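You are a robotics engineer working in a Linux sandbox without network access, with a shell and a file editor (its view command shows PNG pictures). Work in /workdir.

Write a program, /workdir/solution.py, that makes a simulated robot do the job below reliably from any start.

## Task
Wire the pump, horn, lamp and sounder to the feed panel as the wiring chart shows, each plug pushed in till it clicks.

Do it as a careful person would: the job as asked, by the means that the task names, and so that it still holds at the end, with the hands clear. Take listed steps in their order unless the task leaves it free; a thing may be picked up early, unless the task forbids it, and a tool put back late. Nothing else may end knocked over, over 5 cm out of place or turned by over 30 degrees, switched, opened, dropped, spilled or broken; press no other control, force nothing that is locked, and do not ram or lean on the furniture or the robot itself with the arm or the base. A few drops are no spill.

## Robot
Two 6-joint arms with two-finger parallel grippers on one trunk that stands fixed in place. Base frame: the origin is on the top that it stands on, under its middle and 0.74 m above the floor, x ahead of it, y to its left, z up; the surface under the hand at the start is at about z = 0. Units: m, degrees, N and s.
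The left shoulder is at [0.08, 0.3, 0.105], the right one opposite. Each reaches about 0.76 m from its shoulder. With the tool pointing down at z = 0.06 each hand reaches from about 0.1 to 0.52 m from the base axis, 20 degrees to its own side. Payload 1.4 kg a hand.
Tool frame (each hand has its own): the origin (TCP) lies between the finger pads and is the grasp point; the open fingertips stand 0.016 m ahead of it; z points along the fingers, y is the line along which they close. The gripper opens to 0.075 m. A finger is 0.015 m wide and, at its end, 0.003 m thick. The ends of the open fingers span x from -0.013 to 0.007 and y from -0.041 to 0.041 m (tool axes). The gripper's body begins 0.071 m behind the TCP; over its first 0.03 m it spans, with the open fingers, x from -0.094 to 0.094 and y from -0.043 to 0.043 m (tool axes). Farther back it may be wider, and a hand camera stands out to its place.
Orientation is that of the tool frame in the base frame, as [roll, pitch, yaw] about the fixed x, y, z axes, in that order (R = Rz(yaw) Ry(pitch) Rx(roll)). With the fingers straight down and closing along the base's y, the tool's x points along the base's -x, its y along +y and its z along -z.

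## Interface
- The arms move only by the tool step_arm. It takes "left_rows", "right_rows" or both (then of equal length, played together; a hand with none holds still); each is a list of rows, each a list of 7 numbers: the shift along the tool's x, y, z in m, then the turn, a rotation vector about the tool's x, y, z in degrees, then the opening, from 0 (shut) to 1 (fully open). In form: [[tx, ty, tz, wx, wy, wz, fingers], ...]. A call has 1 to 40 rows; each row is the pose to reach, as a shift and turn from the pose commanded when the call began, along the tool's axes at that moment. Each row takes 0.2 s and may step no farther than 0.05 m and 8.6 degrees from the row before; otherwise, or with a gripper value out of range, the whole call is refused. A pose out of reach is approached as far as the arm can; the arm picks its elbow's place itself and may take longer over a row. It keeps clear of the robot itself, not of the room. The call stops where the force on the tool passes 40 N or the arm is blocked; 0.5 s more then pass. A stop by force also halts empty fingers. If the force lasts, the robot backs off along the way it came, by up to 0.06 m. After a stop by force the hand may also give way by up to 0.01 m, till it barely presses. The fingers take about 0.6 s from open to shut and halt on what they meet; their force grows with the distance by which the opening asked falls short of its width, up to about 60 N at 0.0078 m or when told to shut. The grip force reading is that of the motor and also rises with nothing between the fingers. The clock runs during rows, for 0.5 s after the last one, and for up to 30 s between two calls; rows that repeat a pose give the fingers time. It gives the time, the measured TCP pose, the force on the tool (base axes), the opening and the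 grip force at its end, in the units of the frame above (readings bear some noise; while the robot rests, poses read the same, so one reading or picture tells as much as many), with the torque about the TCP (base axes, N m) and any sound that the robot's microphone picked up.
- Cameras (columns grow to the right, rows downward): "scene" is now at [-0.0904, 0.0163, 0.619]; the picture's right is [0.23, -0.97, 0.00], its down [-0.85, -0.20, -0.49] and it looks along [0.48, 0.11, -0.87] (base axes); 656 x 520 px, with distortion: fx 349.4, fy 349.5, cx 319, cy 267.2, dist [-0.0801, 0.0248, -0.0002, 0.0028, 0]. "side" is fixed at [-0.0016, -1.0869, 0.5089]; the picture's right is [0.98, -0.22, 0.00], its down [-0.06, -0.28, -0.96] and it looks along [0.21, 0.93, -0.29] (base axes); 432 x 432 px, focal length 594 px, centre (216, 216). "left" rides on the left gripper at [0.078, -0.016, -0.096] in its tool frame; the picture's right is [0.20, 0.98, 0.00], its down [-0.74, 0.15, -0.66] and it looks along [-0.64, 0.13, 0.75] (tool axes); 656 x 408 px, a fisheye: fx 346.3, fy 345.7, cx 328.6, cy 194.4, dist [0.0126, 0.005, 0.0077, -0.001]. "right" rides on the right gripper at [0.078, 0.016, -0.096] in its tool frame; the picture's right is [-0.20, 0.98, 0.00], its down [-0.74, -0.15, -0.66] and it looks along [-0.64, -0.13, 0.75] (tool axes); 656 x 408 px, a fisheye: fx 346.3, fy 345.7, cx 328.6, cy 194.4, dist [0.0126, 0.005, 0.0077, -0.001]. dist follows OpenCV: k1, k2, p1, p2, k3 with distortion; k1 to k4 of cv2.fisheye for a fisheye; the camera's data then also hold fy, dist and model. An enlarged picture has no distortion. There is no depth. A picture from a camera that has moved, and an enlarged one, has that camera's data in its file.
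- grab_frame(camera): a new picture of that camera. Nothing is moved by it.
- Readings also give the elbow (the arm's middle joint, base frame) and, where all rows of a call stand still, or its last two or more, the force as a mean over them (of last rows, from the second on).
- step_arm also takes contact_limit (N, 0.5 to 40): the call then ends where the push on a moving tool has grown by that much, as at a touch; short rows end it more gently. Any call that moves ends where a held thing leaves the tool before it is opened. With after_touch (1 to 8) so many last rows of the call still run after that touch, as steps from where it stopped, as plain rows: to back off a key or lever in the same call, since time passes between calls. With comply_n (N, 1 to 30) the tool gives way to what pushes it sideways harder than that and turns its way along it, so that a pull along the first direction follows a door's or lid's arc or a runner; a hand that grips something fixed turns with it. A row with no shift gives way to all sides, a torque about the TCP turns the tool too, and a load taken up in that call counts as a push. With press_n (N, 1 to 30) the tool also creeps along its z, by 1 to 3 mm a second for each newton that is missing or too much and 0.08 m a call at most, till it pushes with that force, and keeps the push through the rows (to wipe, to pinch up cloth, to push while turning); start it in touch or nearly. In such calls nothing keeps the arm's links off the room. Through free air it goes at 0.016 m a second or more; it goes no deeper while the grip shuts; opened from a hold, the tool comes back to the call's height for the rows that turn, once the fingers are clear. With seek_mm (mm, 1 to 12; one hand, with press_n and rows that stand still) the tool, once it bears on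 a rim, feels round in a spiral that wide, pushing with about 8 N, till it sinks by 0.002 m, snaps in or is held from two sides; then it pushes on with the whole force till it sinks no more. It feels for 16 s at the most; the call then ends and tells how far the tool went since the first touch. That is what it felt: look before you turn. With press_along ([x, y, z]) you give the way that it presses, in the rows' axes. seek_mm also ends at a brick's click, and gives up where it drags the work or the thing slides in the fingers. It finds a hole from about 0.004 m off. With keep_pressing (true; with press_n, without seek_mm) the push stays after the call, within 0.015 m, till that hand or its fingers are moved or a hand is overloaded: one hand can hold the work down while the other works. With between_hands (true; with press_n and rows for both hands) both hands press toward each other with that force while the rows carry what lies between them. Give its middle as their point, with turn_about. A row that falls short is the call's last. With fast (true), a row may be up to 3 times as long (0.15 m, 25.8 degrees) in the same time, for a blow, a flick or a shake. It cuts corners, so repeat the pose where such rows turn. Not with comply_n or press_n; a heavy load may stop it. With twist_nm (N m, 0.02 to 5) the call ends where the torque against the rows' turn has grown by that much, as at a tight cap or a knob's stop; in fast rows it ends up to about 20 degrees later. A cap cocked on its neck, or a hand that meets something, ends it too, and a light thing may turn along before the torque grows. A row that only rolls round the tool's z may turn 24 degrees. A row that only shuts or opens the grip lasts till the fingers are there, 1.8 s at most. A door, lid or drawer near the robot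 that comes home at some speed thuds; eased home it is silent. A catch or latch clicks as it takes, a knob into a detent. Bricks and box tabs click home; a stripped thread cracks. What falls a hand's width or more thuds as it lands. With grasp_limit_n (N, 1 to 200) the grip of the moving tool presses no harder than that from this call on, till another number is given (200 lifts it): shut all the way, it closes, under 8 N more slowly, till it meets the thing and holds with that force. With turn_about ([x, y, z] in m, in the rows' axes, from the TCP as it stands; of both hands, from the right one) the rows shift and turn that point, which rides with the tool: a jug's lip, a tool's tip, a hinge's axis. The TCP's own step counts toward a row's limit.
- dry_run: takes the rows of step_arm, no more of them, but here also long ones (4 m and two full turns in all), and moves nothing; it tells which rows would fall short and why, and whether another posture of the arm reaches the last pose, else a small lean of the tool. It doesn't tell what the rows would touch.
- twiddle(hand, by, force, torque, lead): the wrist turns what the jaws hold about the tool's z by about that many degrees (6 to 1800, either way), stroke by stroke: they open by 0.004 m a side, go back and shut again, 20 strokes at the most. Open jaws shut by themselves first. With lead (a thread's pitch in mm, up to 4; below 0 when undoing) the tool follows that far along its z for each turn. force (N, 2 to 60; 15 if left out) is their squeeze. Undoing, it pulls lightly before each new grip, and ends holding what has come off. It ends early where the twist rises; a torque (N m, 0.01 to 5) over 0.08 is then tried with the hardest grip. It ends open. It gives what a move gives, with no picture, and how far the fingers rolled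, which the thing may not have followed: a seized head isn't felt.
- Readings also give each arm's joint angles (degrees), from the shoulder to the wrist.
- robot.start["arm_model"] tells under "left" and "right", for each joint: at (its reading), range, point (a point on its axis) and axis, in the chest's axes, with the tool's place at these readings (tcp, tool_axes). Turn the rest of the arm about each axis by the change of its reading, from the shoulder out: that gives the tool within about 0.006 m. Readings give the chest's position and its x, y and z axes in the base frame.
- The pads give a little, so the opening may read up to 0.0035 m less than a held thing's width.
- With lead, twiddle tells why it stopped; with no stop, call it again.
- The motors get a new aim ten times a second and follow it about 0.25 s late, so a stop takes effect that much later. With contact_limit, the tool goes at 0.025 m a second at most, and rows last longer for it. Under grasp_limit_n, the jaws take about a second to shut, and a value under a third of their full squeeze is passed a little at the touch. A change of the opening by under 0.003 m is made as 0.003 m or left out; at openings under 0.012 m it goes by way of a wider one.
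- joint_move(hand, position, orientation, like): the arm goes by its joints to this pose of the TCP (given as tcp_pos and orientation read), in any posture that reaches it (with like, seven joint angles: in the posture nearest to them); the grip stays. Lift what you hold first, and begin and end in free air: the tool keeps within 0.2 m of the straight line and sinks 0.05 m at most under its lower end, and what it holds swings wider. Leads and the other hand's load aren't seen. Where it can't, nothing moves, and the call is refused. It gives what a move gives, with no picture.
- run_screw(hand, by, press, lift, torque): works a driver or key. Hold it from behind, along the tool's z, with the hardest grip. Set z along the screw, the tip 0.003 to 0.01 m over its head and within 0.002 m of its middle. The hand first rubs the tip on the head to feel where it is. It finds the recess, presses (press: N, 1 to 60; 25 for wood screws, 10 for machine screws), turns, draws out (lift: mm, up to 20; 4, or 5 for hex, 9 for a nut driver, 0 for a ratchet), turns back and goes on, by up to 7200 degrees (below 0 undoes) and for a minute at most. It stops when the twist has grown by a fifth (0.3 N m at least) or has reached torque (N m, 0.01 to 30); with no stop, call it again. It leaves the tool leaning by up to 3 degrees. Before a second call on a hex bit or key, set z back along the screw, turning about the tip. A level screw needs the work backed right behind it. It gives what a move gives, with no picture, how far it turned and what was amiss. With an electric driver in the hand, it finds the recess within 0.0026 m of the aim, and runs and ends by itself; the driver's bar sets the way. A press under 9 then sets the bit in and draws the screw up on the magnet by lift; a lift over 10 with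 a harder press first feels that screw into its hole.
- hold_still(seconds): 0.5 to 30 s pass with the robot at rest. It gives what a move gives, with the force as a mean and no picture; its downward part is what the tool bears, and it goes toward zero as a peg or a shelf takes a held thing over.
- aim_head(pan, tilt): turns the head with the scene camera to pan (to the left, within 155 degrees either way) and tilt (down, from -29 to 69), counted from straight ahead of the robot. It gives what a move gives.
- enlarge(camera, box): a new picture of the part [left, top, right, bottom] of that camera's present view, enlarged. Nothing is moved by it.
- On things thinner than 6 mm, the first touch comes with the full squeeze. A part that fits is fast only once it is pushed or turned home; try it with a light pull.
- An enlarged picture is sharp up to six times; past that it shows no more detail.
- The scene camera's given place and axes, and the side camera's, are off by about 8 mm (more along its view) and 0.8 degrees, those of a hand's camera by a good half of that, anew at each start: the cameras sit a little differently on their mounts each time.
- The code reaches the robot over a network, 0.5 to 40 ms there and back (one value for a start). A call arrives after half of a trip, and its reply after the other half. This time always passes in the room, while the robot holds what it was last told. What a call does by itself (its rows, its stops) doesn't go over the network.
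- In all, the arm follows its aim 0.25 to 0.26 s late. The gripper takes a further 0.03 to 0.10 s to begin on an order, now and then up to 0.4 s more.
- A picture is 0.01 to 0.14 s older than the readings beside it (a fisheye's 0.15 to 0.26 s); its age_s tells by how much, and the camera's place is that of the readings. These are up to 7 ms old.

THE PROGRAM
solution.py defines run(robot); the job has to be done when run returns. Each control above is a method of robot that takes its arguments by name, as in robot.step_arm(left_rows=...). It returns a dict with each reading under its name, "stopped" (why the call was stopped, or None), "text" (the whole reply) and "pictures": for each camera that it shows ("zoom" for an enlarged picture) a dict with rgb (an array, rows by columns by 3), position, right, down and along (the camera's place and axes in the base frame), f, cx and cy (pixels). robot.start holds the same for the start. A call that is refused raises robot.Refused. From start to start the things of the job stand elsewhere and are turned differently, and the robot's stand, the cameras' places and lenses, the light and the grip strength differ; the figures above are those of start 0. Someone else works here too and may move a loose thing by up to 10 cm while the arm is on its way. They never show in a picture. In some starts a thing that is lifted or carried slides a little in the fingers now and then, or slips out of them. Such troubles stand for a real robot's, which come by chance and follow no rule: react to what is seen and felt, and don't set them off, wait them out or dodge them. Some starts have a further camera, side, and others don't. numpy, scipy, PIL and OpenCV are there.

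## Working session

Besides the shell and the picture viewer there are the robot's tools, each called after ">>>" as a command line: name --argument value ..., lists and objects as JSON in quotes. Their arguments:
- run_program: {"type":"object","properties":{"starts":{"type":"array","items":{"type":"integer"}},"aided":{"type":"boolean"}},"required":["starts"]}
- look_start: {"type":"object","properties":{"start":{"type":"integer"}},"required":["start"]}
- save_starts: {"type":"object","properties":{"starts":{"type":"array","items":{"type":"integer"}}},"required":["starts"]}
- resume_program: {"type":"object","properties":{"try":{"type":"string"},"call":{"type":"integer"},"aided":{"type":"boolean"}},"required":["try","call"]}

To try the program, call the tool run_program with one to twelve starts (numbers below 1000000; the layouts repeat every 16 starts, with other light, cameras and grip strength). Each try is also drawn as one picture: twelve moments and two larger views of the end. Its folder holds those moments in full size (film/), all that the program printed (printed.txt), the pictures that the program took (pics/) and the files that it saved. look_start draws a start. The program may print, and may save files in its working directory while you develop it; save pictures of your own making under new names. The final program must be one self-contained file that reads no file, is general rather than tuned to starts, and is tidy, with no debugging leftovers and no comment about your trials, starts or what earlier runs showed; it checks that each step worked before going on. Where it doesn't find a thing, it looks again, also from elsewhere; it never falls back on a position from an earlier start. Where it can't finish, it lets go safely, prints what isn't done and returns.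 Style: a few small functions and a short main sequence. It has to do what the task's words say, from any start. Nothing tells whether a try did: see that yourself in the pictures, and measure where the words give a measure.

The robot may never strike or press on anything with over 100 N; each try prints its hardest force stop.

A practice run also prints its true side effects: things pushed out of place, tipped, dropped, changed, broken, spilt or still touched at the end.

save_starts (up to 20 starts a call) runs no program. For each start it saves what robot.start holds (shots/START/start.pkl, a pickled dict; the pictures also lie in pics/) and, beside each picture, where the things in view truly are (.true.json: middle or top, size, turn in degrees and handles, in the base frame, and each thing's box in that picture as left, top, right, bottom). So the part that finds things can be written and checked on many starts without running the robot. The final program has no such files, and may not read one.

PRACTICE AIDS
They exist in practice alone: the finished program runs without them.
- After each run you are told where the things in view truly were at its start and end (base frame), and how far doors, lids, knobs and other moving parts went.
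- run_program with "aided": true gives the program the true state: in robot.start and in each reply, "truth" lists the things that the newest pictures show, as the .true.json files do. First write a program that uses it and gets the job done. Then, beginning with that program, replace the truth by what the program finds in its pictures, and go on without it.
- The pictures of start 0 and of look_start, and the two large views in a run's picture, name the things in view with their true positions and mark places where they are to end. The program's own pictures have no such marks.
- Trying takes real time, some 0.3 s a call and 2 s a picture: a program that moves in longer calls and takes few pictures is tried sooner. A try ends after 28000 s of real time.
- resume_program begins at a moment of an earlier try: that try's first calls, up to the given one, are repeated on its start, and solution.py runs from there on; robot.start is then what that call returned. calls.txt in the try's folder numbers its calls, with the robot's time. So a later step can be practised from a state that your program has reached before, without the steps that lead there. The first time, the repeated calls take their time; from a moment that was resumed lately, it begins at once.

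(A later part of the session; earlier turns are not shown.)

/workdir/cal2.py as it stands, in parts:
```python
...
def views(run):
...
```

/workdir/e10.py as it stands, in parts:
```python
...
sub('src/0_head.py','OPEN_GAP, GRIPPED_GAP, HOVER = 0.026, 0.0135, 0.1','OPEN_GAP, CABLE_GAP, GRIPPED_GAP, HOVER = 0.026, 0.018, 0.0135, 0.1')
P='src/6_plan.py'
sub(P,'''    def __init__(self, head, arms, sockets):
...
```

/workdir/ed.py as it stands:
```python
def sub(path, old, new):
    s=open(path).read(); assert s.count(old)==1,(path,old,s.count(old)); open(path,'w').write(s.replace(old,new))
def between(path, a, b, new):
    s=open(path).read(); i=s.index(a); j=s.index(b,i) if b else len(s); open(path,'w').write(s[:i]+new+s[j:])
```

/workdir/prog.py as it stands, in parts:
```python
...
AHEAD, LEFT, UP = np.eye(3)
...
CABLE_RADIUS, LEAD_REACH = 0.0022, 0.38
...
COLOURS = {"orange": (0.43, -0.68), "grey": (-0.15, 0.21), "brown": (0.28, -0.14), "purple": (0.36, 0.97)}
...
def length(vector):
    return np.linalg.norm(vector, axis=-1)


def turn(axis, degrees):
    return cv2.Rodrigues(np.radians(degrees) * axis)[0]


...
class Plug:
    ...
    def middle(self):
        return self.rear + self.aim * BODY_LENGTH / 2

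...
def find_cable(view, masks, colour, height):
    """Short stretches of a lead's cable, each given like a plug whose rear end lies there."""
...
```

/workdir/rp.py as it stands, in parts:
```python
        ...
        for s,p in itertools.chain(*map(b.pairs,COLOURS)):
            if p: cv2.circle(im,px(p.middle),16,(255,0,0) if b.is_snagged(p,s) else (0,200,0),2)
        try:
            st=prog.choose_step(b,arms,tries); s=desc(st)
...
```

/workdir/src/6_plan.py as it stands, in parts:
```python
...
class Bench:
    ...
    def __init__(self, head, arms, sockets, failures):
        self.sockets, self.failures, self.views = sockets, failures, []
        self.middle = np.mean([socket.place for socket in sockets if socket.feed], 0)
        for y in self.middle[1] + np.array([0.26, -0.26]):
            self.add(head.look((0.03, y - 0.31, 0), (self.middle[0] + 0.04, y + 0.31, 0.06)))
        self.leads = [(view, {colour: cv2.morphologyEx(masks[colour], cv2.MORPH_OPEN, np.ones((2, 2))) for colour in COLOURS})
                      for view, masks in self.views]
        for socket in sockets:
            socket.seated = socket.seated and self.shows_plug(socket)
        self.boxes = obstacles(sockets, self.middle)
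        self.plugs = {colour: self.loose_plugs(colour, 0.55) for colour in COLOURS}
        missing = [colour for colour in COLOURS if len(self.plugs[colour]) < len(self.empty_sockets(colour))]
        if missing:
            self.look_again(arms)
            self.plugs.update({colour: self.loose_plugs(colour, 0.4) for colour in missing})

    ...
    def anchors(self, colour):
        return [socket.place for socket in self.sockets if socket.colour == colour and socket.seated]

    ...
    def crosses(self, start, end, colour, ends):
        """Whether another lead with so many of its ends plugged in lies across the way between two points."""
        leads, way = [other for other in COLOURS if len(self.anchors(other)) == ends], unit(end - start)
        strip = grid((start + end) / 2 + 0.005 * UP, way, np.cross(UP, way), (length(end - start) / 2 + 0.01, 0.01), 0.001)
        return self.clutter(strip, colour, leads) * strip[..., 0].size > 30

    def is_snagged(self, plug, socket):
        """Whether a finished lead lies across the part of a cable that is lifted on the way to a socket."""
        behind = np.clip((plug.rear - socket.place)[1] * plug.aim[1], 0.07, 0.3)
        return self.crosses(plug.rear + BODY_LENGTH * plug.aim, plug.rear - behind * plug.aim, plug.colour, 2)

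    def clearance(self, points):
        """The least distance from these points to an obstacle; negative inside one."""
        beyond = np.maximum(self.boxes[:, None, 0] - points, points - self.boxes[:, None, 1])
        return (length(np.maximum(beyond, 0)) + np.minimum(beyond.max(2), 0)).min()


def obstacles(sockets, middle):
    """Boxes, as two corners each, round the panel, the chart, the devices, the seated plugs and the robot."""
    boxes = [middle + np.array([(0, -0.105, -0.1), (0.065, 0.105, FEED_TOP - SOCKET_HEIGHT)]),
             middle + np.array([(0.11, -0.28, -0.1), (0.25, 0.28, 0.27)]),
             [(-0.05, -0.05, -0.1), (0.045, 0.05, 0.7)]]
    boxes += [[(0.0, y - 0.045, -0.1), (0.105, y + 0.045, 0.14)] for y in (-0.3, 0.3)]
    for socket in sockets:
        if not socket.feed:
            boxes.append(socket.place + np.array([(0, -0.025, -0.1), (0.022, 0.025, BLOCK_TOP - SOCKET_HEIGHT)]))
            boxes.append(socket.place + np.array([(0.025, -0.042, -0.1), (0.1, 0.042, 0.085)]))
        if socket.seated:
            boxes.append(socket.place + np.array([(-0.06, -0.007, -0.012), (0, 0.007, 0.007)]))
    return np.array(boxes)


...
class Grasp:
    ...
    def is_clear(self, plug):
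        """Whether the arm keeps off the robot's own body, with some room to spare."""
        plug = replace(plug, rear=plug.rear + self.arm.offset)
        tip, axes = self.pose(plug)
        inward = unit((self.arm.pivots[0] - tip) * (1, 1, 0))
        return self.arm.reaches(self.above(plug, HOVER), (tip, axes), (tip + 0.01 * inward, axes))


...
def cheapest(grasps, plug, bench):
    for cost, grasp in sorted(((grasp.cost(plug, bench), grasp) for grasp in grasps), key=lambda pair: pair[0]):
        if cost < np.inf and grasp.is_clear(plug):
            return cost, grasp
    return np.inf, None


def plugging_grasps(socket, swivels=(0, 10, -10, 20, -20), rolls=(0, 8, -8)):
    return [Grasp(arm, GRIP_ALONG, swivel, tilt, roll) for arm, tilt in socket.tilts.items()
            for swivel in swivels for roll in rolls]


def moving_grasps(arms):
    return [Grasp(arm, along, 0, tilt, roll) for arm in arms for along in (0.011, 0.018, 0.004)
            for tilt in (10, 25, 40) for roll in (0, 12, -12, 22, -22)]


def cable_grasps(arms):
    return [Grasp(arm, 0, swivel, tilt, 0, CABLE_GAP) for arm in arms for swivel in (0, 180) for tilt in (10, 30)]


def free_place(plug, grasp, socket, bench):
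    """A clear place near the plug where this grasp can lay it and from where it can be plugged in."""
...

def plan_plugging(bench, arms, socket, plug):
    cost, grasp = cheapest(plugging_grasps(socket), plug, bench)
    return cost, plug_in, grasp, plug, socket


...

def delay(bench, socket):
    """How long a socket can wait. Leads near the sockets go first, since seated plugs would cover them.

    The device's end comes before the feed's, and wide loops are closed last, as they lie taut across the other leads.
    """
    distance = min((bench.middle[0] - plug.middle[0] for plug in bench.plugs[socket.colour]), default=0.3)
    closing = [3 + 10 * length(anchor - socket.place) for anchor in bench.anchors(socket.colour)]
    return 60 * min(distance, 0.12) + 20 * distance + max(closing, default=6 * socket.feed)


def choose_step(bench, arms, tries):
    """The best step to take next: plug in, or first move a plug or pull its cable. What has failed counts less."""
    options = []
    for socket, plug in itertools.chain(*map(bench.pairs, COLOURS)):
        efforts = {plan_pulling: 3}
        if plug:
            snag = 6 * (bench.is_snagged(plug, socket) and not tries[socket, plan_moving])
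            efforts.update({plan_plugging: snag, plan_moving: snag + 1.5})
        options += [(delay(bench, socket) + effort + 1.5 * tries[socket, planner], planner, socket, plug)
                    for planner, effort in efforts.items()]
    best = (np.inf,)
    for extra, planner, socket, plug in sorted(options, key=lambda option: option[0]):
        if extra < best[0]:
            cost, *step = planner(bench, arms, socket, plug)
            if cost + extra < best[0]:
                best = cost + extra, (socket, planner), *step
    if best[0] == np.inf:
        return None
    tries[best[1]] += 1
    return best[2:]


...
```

View /workdir/pics/a.png

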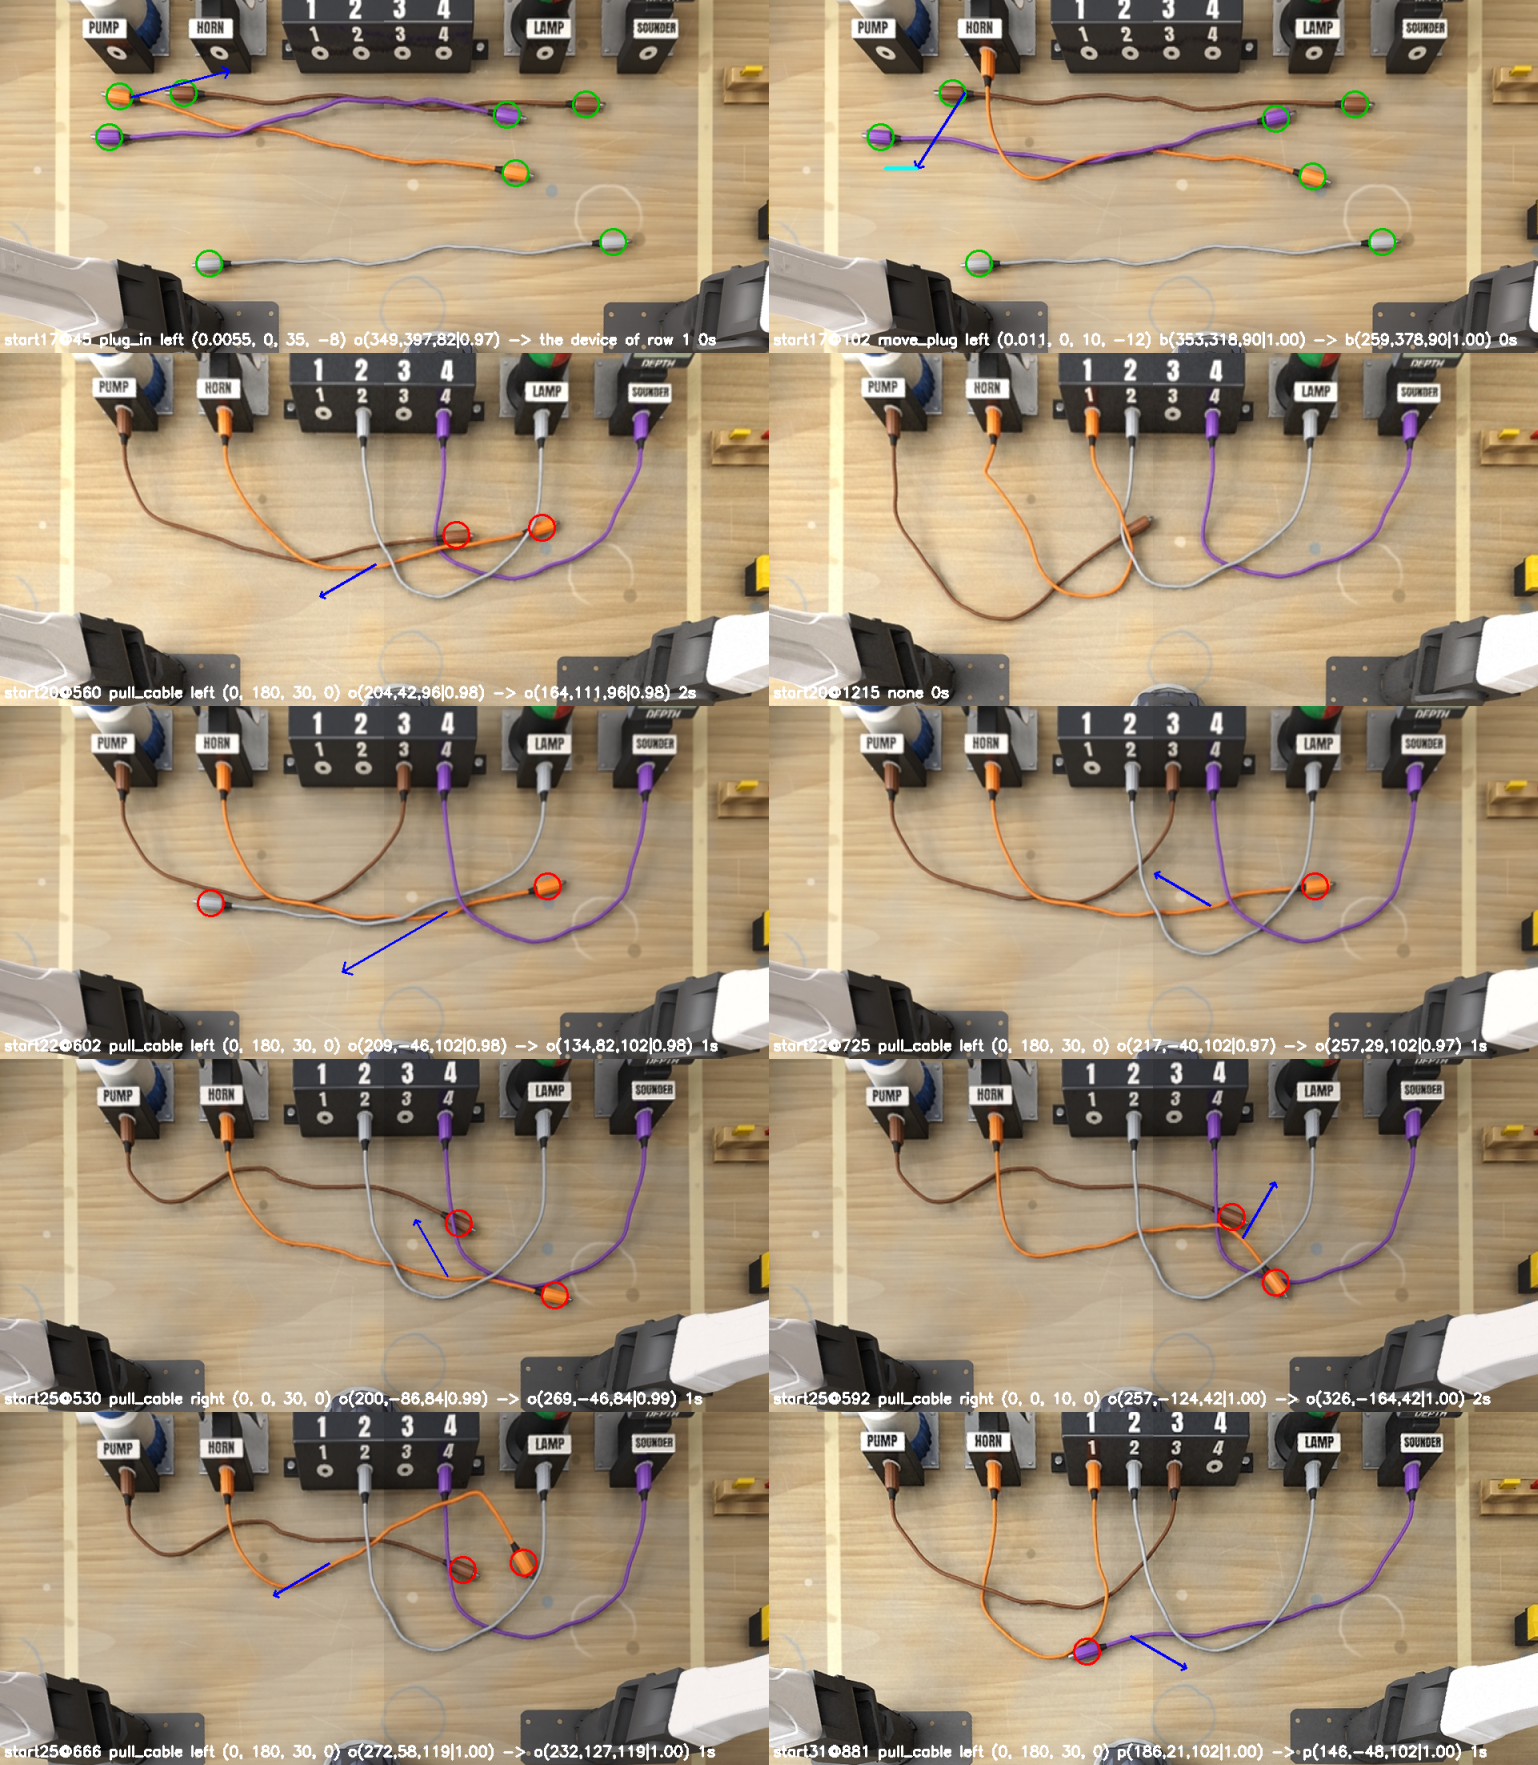

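```bash
cd /workdir && cat > e11.py <<'E'
from ed import *
P='src/6_plan.py'
sub(P,'self.sockets, self.failures, self.views = sockets, failures, []','self.sockets, self.failures, self.views, self.cables = sockets, failures, [], {}')
between(P,'    def is_snagged(','    def clearance(','''    def follow_cable(self, colour, start):
        """The stretches of a cable in their order, from the one nearest to `start` on."""
        if colour not in self.cables:
            self.cables[colour] = [find_cable(view, masks, colour, CABLE_RADIUS) for view, masks in self.views[:2]]
        stretches, course = sum(self.cables[colour], []), []
        while stretches and (not course or min(length(stretch.rear - start) for stretch in stretches) < 0.09):
            course.append(min(stretches, key=lambda stretch: length(stretch.rear - start)))
            start = course[-1].rear
            stretches = [stretch for stretch in stretches if length(stretch.rear - start) > 0.014]
        return course

''')
sub(P,'def obstacles(','''class LooseEnd:
    """The end of a lead that is meant for a socket: its plug, if that is seen, and its cable from there on."""

    def __init__(self, bench, socket, plug):
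        self.socket, self.plug, colour = socket, plug, socket.colour
        if plug:
            self.stretches = bench.follow_cable(colour, plug.rear)
        else:
            other_ends = bench.anchors(colour) + [other.rear for other in bench.plugs[colour]] + [bench.middle]
            self.stretches = bench.follow_cable(colour, other_ends[0])[::-1]
        course = [stretch.rear for stretch in self.stretches]
        self.course = np.array([plug.point if plug else (course or [socket.place])[0] + 0.001 * UP] + course)
        self.along = np.r_[0, np.cumsum(length(np.diff(self.course, axis=0)))]
        way_back = (self.course[0] - socket.place)[1] * np.sign((self.course[0] - self.course[-1])[1])
        lifted = np.flatnonzero(self.along[:-1] < np.clip(way_back, 0.1, 0.33))
        self.snagged = max((self.along[index + 1] for index in lifted
                            if bench.crosses(*self.course[index:index + 2], colour, 2)), default=0)

    def drawn(self, index, laid):
        """How far the plug is drawn along, and where to, if a point of the course is taken to `laid`."""
        pivot = np.searchsorted(self.along, self.along[index] - 0.06)
        course = np.r_[self.course[:pivot + 1], [laid]]
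        along = np.r_[self.along[:pivot + 1], self.along[pivot] + length(laid - self.course[pivot])]
        by = along[-1] - self.along[index]
        return by, np.array([np.interp(by + 0.02, along, values) for values in course.T])


def obstacles(''')
between(P,'def plan_plugging(','def delay(','''def plan_plugging(bench, arms, end):
    cost, grasp = cheapest(plugging_grasps(end.socket), end.plug, bench)
    return cost, plug_in, grasp, end.plug, end.socket


def plan_moving(bench, arms, end):
    cost, grasp = cheapest(moving_grasps(arms), end.plug, bench)
    laid = free_place(end.plug, grasp, end.socket, bench) if cost < np.inf else None
    return cost if laid else np.inf, move_plug, grasp, end.plug, laid


def pull_cost(bench, end, index, laid):
    """How risky it is, and how little is gained, to take a point of a cable's course to `laid`."""
    colour, taken, trail = end.socket.colour, end.course[index], end.along[index]
    by, plug = end.drawn(index, laid)
    if by < 0.035 or abs(laid[1] - bench.middle[1]) > 0.34:
        return np.inf
    if any(1.08 * length(taken - anchor) < max(length(laid - anchor), 0.13) for anchor in bench.anchors(colour)):
        return np.inf
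    pushed = sum(max(length(taken - other.rear) - length(laid - other.rear), 0) for other in bench.plugs[colour])
    crossed = sum(cost * bench.crosses(taken, laid, colour, ends) for ends, cost in enumerate((0.6, 3, 15)))
    return (crossed + 15 * pushed + 12 * max(end.snagged - by, 0) + 2 * (trail < end.snagged)
            + 30 * max(0.08 - bench.clearance(plug), 0) + 3 * trail + 3 * length(laid - taken))


def plan_pulling(bench, arms, end):
    """Take the cable of an awkward, snagged or hidden plug, and draw that plug into the open."""
    plans = []
    for index, stretch in enumerate(end.stretches, 1):
        if 0.06 < end.along[index] < 0.38:
            grasps = [(grasp.cost(stretch, bench) + 1 - stretch.score, grasp) for grasp in cable_grasps(arms)]
            for reach, heading in itertools.product((0.08, 0.14, 0.2), range(0, 360, 30)):
                laid = replace(stretch, rear=stretch.rear + reach * turn(UP, heading) @ AHEAD)
                effort = pull_cost(bench, end, index, laid.rear)
                plans += [(cost + effort, grasp, stretch, laid) for cost, grasp in grasps if cost + effort < np.inf]
    for cost, grasp, stretch, laid in sorted(plans, key=lambda plan: plan[0]):
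        if grasp.cost(laid, bench) < 2 and grasp.is_clear(stretch) and grasp.is_clear(laid):
            return cost, pull_cable, grasp, stretch, laid
    return (np.inf,)


''')
between(P,'def choose_step(','    if best[0] == np.inf','''def choose_step(bench, arms, tries):
    """The best step to take next: plug in, or first move a plug or pull its cable. What was tried before counts less."""
    options = []
    for socket, plug in itertools.chain(*map(bench.pairs, COLOURS)):
        end, efforts = LooseEnd(bench, socket, plug), {plan_pulling: 3}
        if plug:
            snag = 6 + 12 * end.snagged if end.snagged else 0
            efforts.update({plan_plugging: snag, plan_moving: snag + 1.5})
        options += [(delay(bench, socket) + effort + tries[socket, planner], planner, end) for planner, effort in efforts.items()]
    best = (np.inf,)
    for extra, planner, end in sorted(options, key=lambda option: option[0]):
        if extra < best[0]:
            cost, *step = planner(bench, arms, end)
            if cost + extra < best[0]:
                best = cost + extra, (end.socket, planner), *step
''')
sub('rp.py',"""            if p: cv2.circle(im,px(p.middle),16,(255,0,0) if b.is_snagged(p,s) else (0,200,0),2)
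""","""            e=LooseEnd(b,s,p); cv2.circle(im,px(p.middle if p else e.course[0]),16 if p else 8,(255,0,0) if e.snagged else (0,200,0),2)
            for a,c in zip(e.course,e.course[1:]): cv2.line(im,px(a),px(c),(255,255,255),1)
""")
E
python3 e11.py; ./mk.sh devlog.py; python3 rp.py 2 0.8 026_start17@102,911 026_start20@560,1215 026_start22@602,725 026_start25@530,592,666 026_start31@881
```

```text
(no output)
```

View /workdir/pics/a.png

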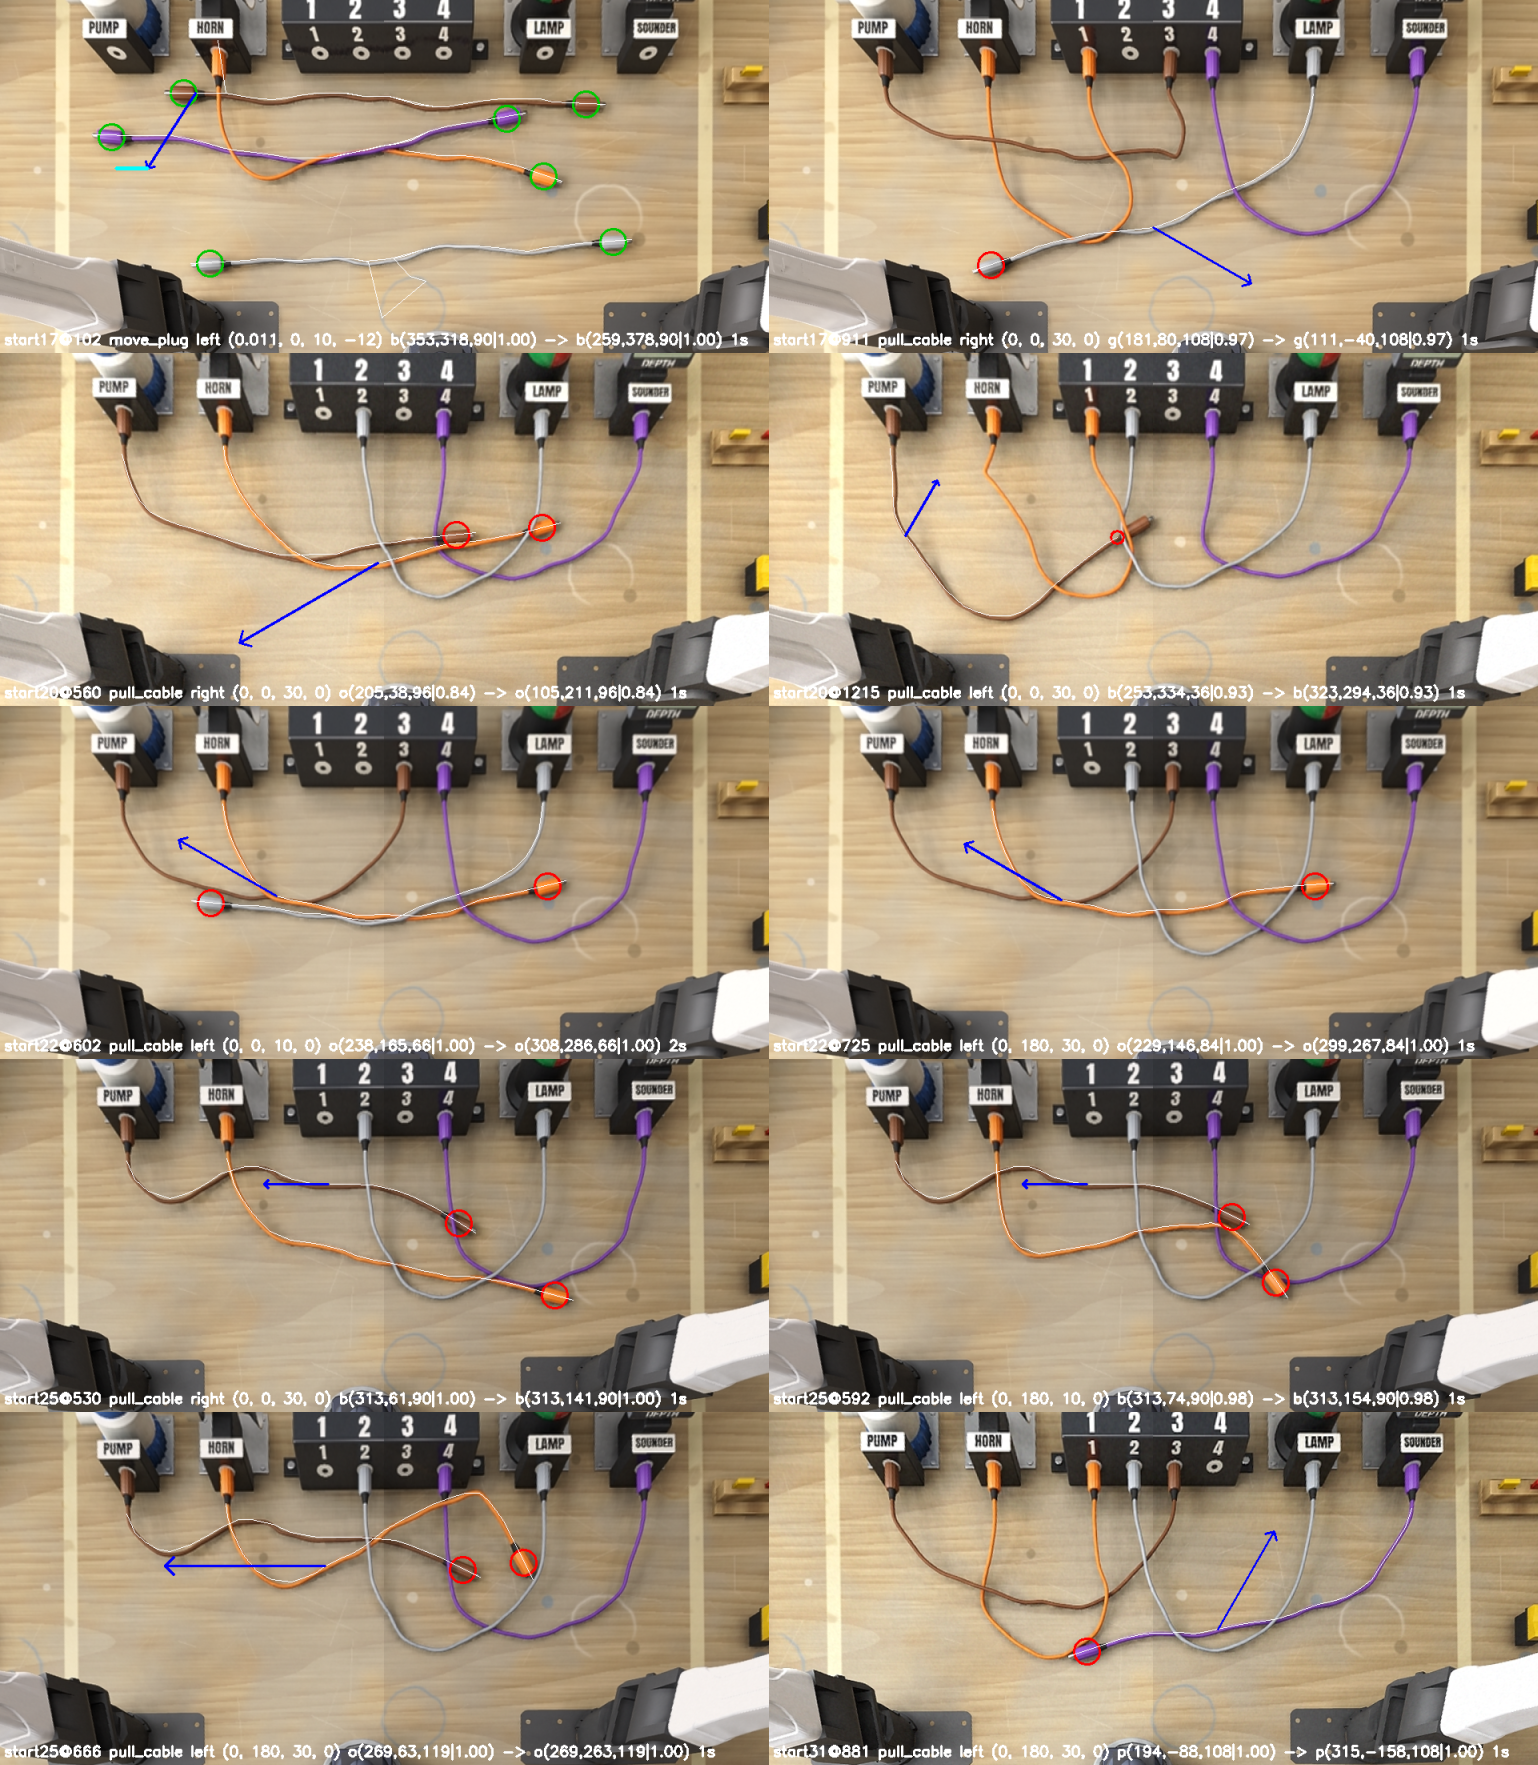

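```bash
cd /workdir && wc -l src/*.py && cat src/0_head.py src/1_view.py src/2_arm.py
```

```text
   70 src/0_head.py
   65 src/1_view.py
  182 src/2_arm.py
  141 src/3_find.py
   73 src/4_job.py
  159 src/5_fit.py
  356 src/6_plan.py
  227 src/7_act.py
   60 src/8_main.py
 1333 total
"""Wire the devices to the feed panel as the wiring chart shows.

The head camera reads the chart and surveys the bench. One plug at a time is then picked up and pushed
into its socket, both under the hand's own camera, since the arms' readings alone are too coarse.
Lengths are in metres; angles are in degrees, except joint angles, which are in radians.
"""
import itertools
from collections import Counter
from contextlib import suppress
from dataclasses import dataclass, replace
from functools import cache

import cv2
import numpy as np
from scipy.optimize import least_squares, linear_sum_assignment
from scipy.spatial.transform import Rotation

AHEAD, LEFT, UP = np.eye(3)
RANDOM = np.random.default_rng(0)

# Sizes of the parts. A plug is placed by the rear end of its body.
BODY_RADIUS, BODY_LENGTH, PIN_LENGTH = 0.0074, 0.030, 0.009
FACE_RADIUS, SHOULDERS = 0.0059, (0.002, 0.0284)
RELIEF_RADII, RELIEF_LENGTH = (0.00445, 0.003), 0.011
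CABLE_RADIUS, LEAD_REACH = 0.0022, 0.38
RING_RADIUS, HOLE_RADIUS, SOCKET_HEIGHT = 0.00975, 0.0034, 0.035
BLOCK_TOP, FEED_TOP, FEED_PITCH = 0.055, 0.075, 0.048
MOST_GAP = 0.0013

# Each colour as (log red/green, log blue/green), measured against the bench's wood.
COLOURS = {"orange": (0.43, -0.68), "grey": (-0.15, 0.21), "brown": (0.28, -0.14), "purple": (0.36, 0.97)}

# The arm. TIP is the corner of the fingertips that comes lowest when the tool is tilted.
TIP = np.array([0.007, 0.0, 0.016])
FULL_GAP = 0.075
STIFFNESS = np.array([400, 400, 400, 10.5, 10.5, 10.5])
PARKED = np.radians([-100, 15, 70, 60, 90, 0])
READY = np.radians([0, -40, 115, 70, 90, 0])
RAISED = np.radians([0, -45, 120, 35, 90, 0])

# The grip for plugging in: tilted so that the fingers clear the blocks, near the rear end of the body.
TILT, LEAST_TILT, GRIP_ALONG, GRIP_DEPTH = 35, 28, 0.0055, 0.0045
OPEN_GAP, CABLE_GAP, GRIPPED_GAP, HOVER = 0.026, 0.018, 0.0135, 0.1


class Trouble(Exception):
    """A step did not work out."""


def unit(vector):
    return vector / np.linalg.norm(vector, axis=-1, keepdims=True)


def length(vector):
    return np.linalg.norm(vector, axis=-1)


def turn(axis, degrees):
    return cv2.Rodrigues(np.radians(degrees) * axis)[0]


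def bearing(vector):
    return np.degrees(np.arctan2(vector[1], vector[0]))


def tool_axes(heading, tilt=TILT, roll=0):
    """The tool pointing down and `tilt` toward `heading`, then rolled about that heading."""
    return turn(UP, heading) @ turn(AHEAD, roll) @ turn(LEFT, 180 - tilt)


# ---------------------------------------------------------------- pictures

class View:
    """An enlarged (and so undistorted) picture together with its camera."""

    def __init__(self, picture):
        self.rgb = picture["rgb"]
        self.eye = np.array(picture["position"])
        self.axes = camera_axes(picture)
        self.focal = picture["f"]
        self.middle = np.array([picture["cx"], picture["cy"]])

    def pixels(self, points):
        local = (points - self.eye) @ self.axes
        return local[..., :2] / np.maximum(local[..., 2:], 0.01) * self.focal + self.middle

    def rays(self, pixels):
        flat = (pixels - self.middle) / self.focal
        return unit(flat @ self.axes[:, :2].T + self.axes[:, 2])

    def at_height(self, pixels, height):
        rays = self.rays(pixels)
        return self.eye + rays * (height - self.eye[2]) / rays[..., 2:]

    def sample(self, image, points):
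        """The values of an image where a grid of points in space appears in it; 0 outside."""
        return cv2.remap(image, self.pixels(points).astype(np.float32), None, cv2.INTER_LINEAR)


def camera_axes(picture):
    return np.column_stack([picture[key] for key in ("right", "down", "along")])


def enlarge(robot, camera, frame, local):
    """Enlarge the part of a camera's frame that holds these points, given in the camera's axes."""
    lens = np.array([[frame["f"], 0, frame["cx"]], [0, frame.get("fy", frame["f"]), frame["cy"]], [0, 0, 1]])
    project = cv2.fisheye.projectPoints if frame.get("model") == "fisheye" else cv2.projectPoints
    pixels = project(local[:, None], np.zeros(3), np.zeros(3), lens, np.array(frame.get("dist", [0.0] * 5)))[0][:, 0]
    size = np.array(frame["rgb"].shape[1::-1])
    low = np.clip(pixels.min(0), 0, size - 60)
    high = np.clip(pixels.max(0), low + 60, size)
    return robot.enlarge(camera=camera, box=[int(v) for v in (*low, *high)])["pictures"]["zoom"]


def corners(low, high):
    return np.array(list(itertools.product(*zip(low, high))), float)


class Head:
    """The scene camera."""

    def __init__(self, robot):
        self.robot = robot
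        self.aim(0)

    def aim(self, pan):
        self.robot.aim_head(pan=pan, tilt=57)
        self.frame = self.robot.grab_frame(camera="scene")["pictures"]["scene"]

    def look(self, low, high):
        """A view of the box between two corners."""
        local = (corners(low, high) - self.frame["position"]) @ camera_axes(self.frame)
        return View(enlarge(self.robot, "scene", self.frame, local))


# ---------------------------------------------------------------- the arms

def in_short_steps(poses):
    """The same way, with poses added wherever a step is too long for one row."""
    steps = [poses[0][:2]]
    for goal, goal_axes, *_ in poses[1:]:
        tip, axes = steps[-1]
        rotation = cv2.Rodrigues(goal_axes @ axes.T)[0]
        count = int(max(length(goal - tip) / 0.04, np.degrees(length(rotation.T)[0]) / 7.5)) + 1
        steps += [(tip + share * (goal - tip), cv2.Rodrigues(share * rotation)[0] @ axes)
                  for share in np.arange(1, count + 1) / count]
    return steps


class Arm:
    """One arm with its kinematics and its camera. A pose is the place of TIP and the tool's axes."""

    def __init__(self, robot, name):
        self.robot, self.name, self.reading = robot, name, robot.start
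        model, chest = robot.start["arm_model"][name], np.array(robot.start["chest axes"])
        self.moving = np.ptp(model["range"], axis=1) > 0
        self.rest = np.radians(model["at"])[self.moving]
        self.limits = np.radians(model["range"])[self.moving].T
        self.pivots = np.array(model["point"])[self.moving] @ chest + robot.start["chest position"]
        self.spindles = unit(np.array(model["axis"])[self.moving] @ chest)
        self.rest_axes = Rotation.from_matrix((np.array(model["tool_axes"]) @ chest).T).as_matrix()
        self.rest_tip = np.array(model["tcp"]) @ chest + robot.start["chest position"] + self.rest_axes @ TIP
        self.frame = robot.start["pictures"][name]
        self.eye = (self.frame["position"] - self.tip) @ self.axes
        self.eye_axes = self.axes.T @ camera_axes(self.frame)
        self.offset, self.skew, self.heard = np.zeros(3), np.eye(3), ""
        self.opening = min(self.gap / FULL_GAP, 1)

    @property
    def joints(self):
        return np.radians(self.reading[self.name + "_joint angles"])[self.moving]

    @property
    def axes(self):
        return Rotation.from_euler("xyz", self.reading[self.name + "_orientation"], degrees=True).as_matrix()

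    @property
    def true_axes(self):
        return self.skew @ self.axes

    @property
    def tip(self):
        return self.reading[self.name + "_tcp_pos"] + self.axes @ TIP

    @property
    def gap(self):
        return self.reading[self.name + "_finger_gap"]

    @property
    def force(self):
        return self.reading[self.name + "_contact_force"]

    def forward(self, joints):
        """The pose at these joint angles, and its Jacobian."""
        axes, shift, spindles, pivots = np.eye(3), np.zeros(3), [], []
        for spindle, pivot, angle in zip(self.spindles, self.pivots, joints - self.rest):
            spindles.append(axes @ spindle)
            pivots.append(axes @ pivot + shift)
            axes = axes @ cv2.Rodrigues(spindle * angle)[0]
            shift = pivots[-1] - axes @ pivot
        tip = axes @ self.rest_tip + shift
        return tip, axes @ self.rest_axes, np.hstack([np.cross(spindles, tip - pivots), spindles]).T

    def solve(self, tip, axes, margin=0):
        """Joint angles for a pose that stay `margin` degrees inside their limits, or None."""
        joints = self.rest.copy()
        joints[0] = np.radians(bearing(tip - 0.2 * axes[:, 2] - self.pivots[0])) * self.spindles[0, 2]
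        joints[5] = np.radians((bearing(-axes[:, 0]) - np.degrees(joints[0]) * self.spindles[0, 2] + 180) % 360 - 180)
        joints[5] *= self.spindles[5, 2]
        weights = np.array([1, 1, 1, 0.2, 0.2, 0.2])
        for _ in range(30):
            at, held, jacobian = self.forward(joints)
            error = np.r_[tip - at, cv2.Rodrigues(axes @ held.T)[0][:, 0]]
            if np.abs(error).max() < 1e-4:
                room = min((joints - self.limits[0]).min(), (self.limits[1] - joints).min())
                return joints if room > np.radians(margin) else None
            scaled = jacobian * weights[:, None]
            change = np.linalg.solve(scaled.T @ scaled + 1e-4 * np.eye(6), scaled.T @ (error * weights))
            joints = np.clip(joints + change / max(1, np.abs(change).max() / 0.4), *(self.limits + [[-0.2], [0.2]]))
        return None

    def path(self, start, goal, pace=0.03, arch=None):
        """Poses that turn the joints evenly. With `arch`, the fingertips keep to a line that arches by so much."""
        first, last = self.forward(start)[0], self.forward(goal)[0]
        extent = max(np.abs(goal - start).max() * 0.45, length(goal - start) * 0.3, length(last - first))
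        poses = []
        for share in np.linspace(0, 1, int((extent + 6 * (arch or 0)) / pace) + 2):
            joints = start + share * (goal - start)
            for _ in range(0 if arch is None else 3):
                at, _, jacobian = self.forward(joints)
                joints[:3] += np.linalg.solve(jacobian[:3, :3], first + share * (last - first) - at)
            tip, axes, _ = self.forward(joints)
            outward = unit((tip - self.pivots[0]) * (1, 1, 0))
            poses.append((tip + (arch or 0) * np.sin(np.pi * share) * unit(UP + 0.6 * outward), axes))
        return poses

    def rows(self, poses):
        """Poses as the robot takes them. The first stands for the pose commanded now."""
        tcps, axes = [pose[0] - pose[1] @ TIP for pose in poses], [pose[1] for pose in poses]
        turns = Rotation.from_matrix(axes[0].T @ np.array(axes[1:])).as_rotvec(degrees=True)
        for before, rotation in zip(turns, turns[1:]):
            if length(rotation - before) > 180:
                rotation -= 360 * unit(rotation)
        rows = np.c_[(tcps[1:] - tcps[0]) @ axes[0], turns, np.full(len(turns), self.opening)]
        return {self.name + "_rows": rows.tolist()}

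    def can_follow(self, poses):
        """Whether these poses are in reach and keep the arm off the robot itself."""
        some = [poses[index] for index in np.unique(np.linspace(0, len(poses) - 1, 41).round().astype(int))]
        return "every row is in reach" in self.robot.dry_run(**self.rows(some))["text"]

    def reaches(self, *poses):
        """Whether the arm can go from READY through these poses, well within its joints' limits."""
        postures = [self.solve(*pose, margin=5) for pose in poses]
        if any(posture is None for posture in postures):
            return False
        return self.can_follow(self.path(self.joints, READY, 0.09) + self.path(READY, postures[0], 0.06, 0.04) + list(poses))

    def play(self, poses):
        poses = in_short_steps(poses)
        for first in range(0, len(poses) - 1, 40):
            self.reading = self.robot.step_arm(**self.rows(poses[first:first + 41]))
            self.heard += "".join(line for line in self.reading["text"].splitlines() if "heard" in line)
            if self.reading["stopped"]:
                raise Trouble(f"the {self.name} arm was stopped: {self.reading['stopped']}")

    def follow(self, path):
        self.play(path + path[-1:] * 2)
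        if length(self.tip - path[-1][0]) > 0.025:
            raise Trouble(f"the {self.name} arm fell short of its aim")

    def swing(self, goal):
        self.follow(self.path(self.joints, goal))

    def go(self, tip, axes, pace=0.03):
        """Bring the fingertips to a pose, as straight as the robot's own body allows."""
        goal = self.solve(tip, axes)
        for arch in (0, 0.04, 0.08) if goal is not None else ():
            path = self.path(self.joints, goal, pace, arch)
            if self.can_follow(path):
                return self.follow(path)
        raise Trouble(f"a pose is out of the {self.name} arm's reach")

    def shift(self, by, pace=0.02):
        """Move the commanded pose without turning it."""
        count = int(length(by) / pace) + 1
        self.play([(self.tip + min(step / count, 1) * by, self.axes) for step in range(count + 2)])

    def settle(self, goal):
        """Shift until the readings put the fingertips at `goal`: the joints' friction makes them lag."""
        for gain in (1, 0.8, 0.8):
            if length(goal - self.tip) > 0.0012:
                self.shift(gain * (goal - self.tip))

    def lower(self, most):
        """Go down by `most`, or until the hand rests lightly on something: then it lags behind or feels it."""
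        free = 7
        for height in self.tip[2] - np.arange(0.0025, most + 0.001, 0.0025):
            self.shift(-0.0025 * UP)
            free = min(free, self.force[2])
            if self.tip[2] > height + 0.003 or self.force[2] > max(free, 1) + 6:
                return

    def set_gap(self, gap):
        self.opening = gap / FULL_GAP
        self.play([(self.tip, self.axes)] * 2)

    def look(self, point, radius):
        """A view of everything within `radius` of a point."""
        local = ((point - self.tip) @ self.true_axes - self.eye) @ self.eye_axes
        across = unit(np.cross([0, 1, 0], local))
        square = local + radius * np.array([across, -across, np.cross(unit(local), across), np.cross(across, unit(local))])
        view = View(enlarge(self.robot, self.name, self.frame, square))
        view.eye, view.axes = self.tip + self.true_axes @ self.eye, self.skew @ view.axes
        return view
```

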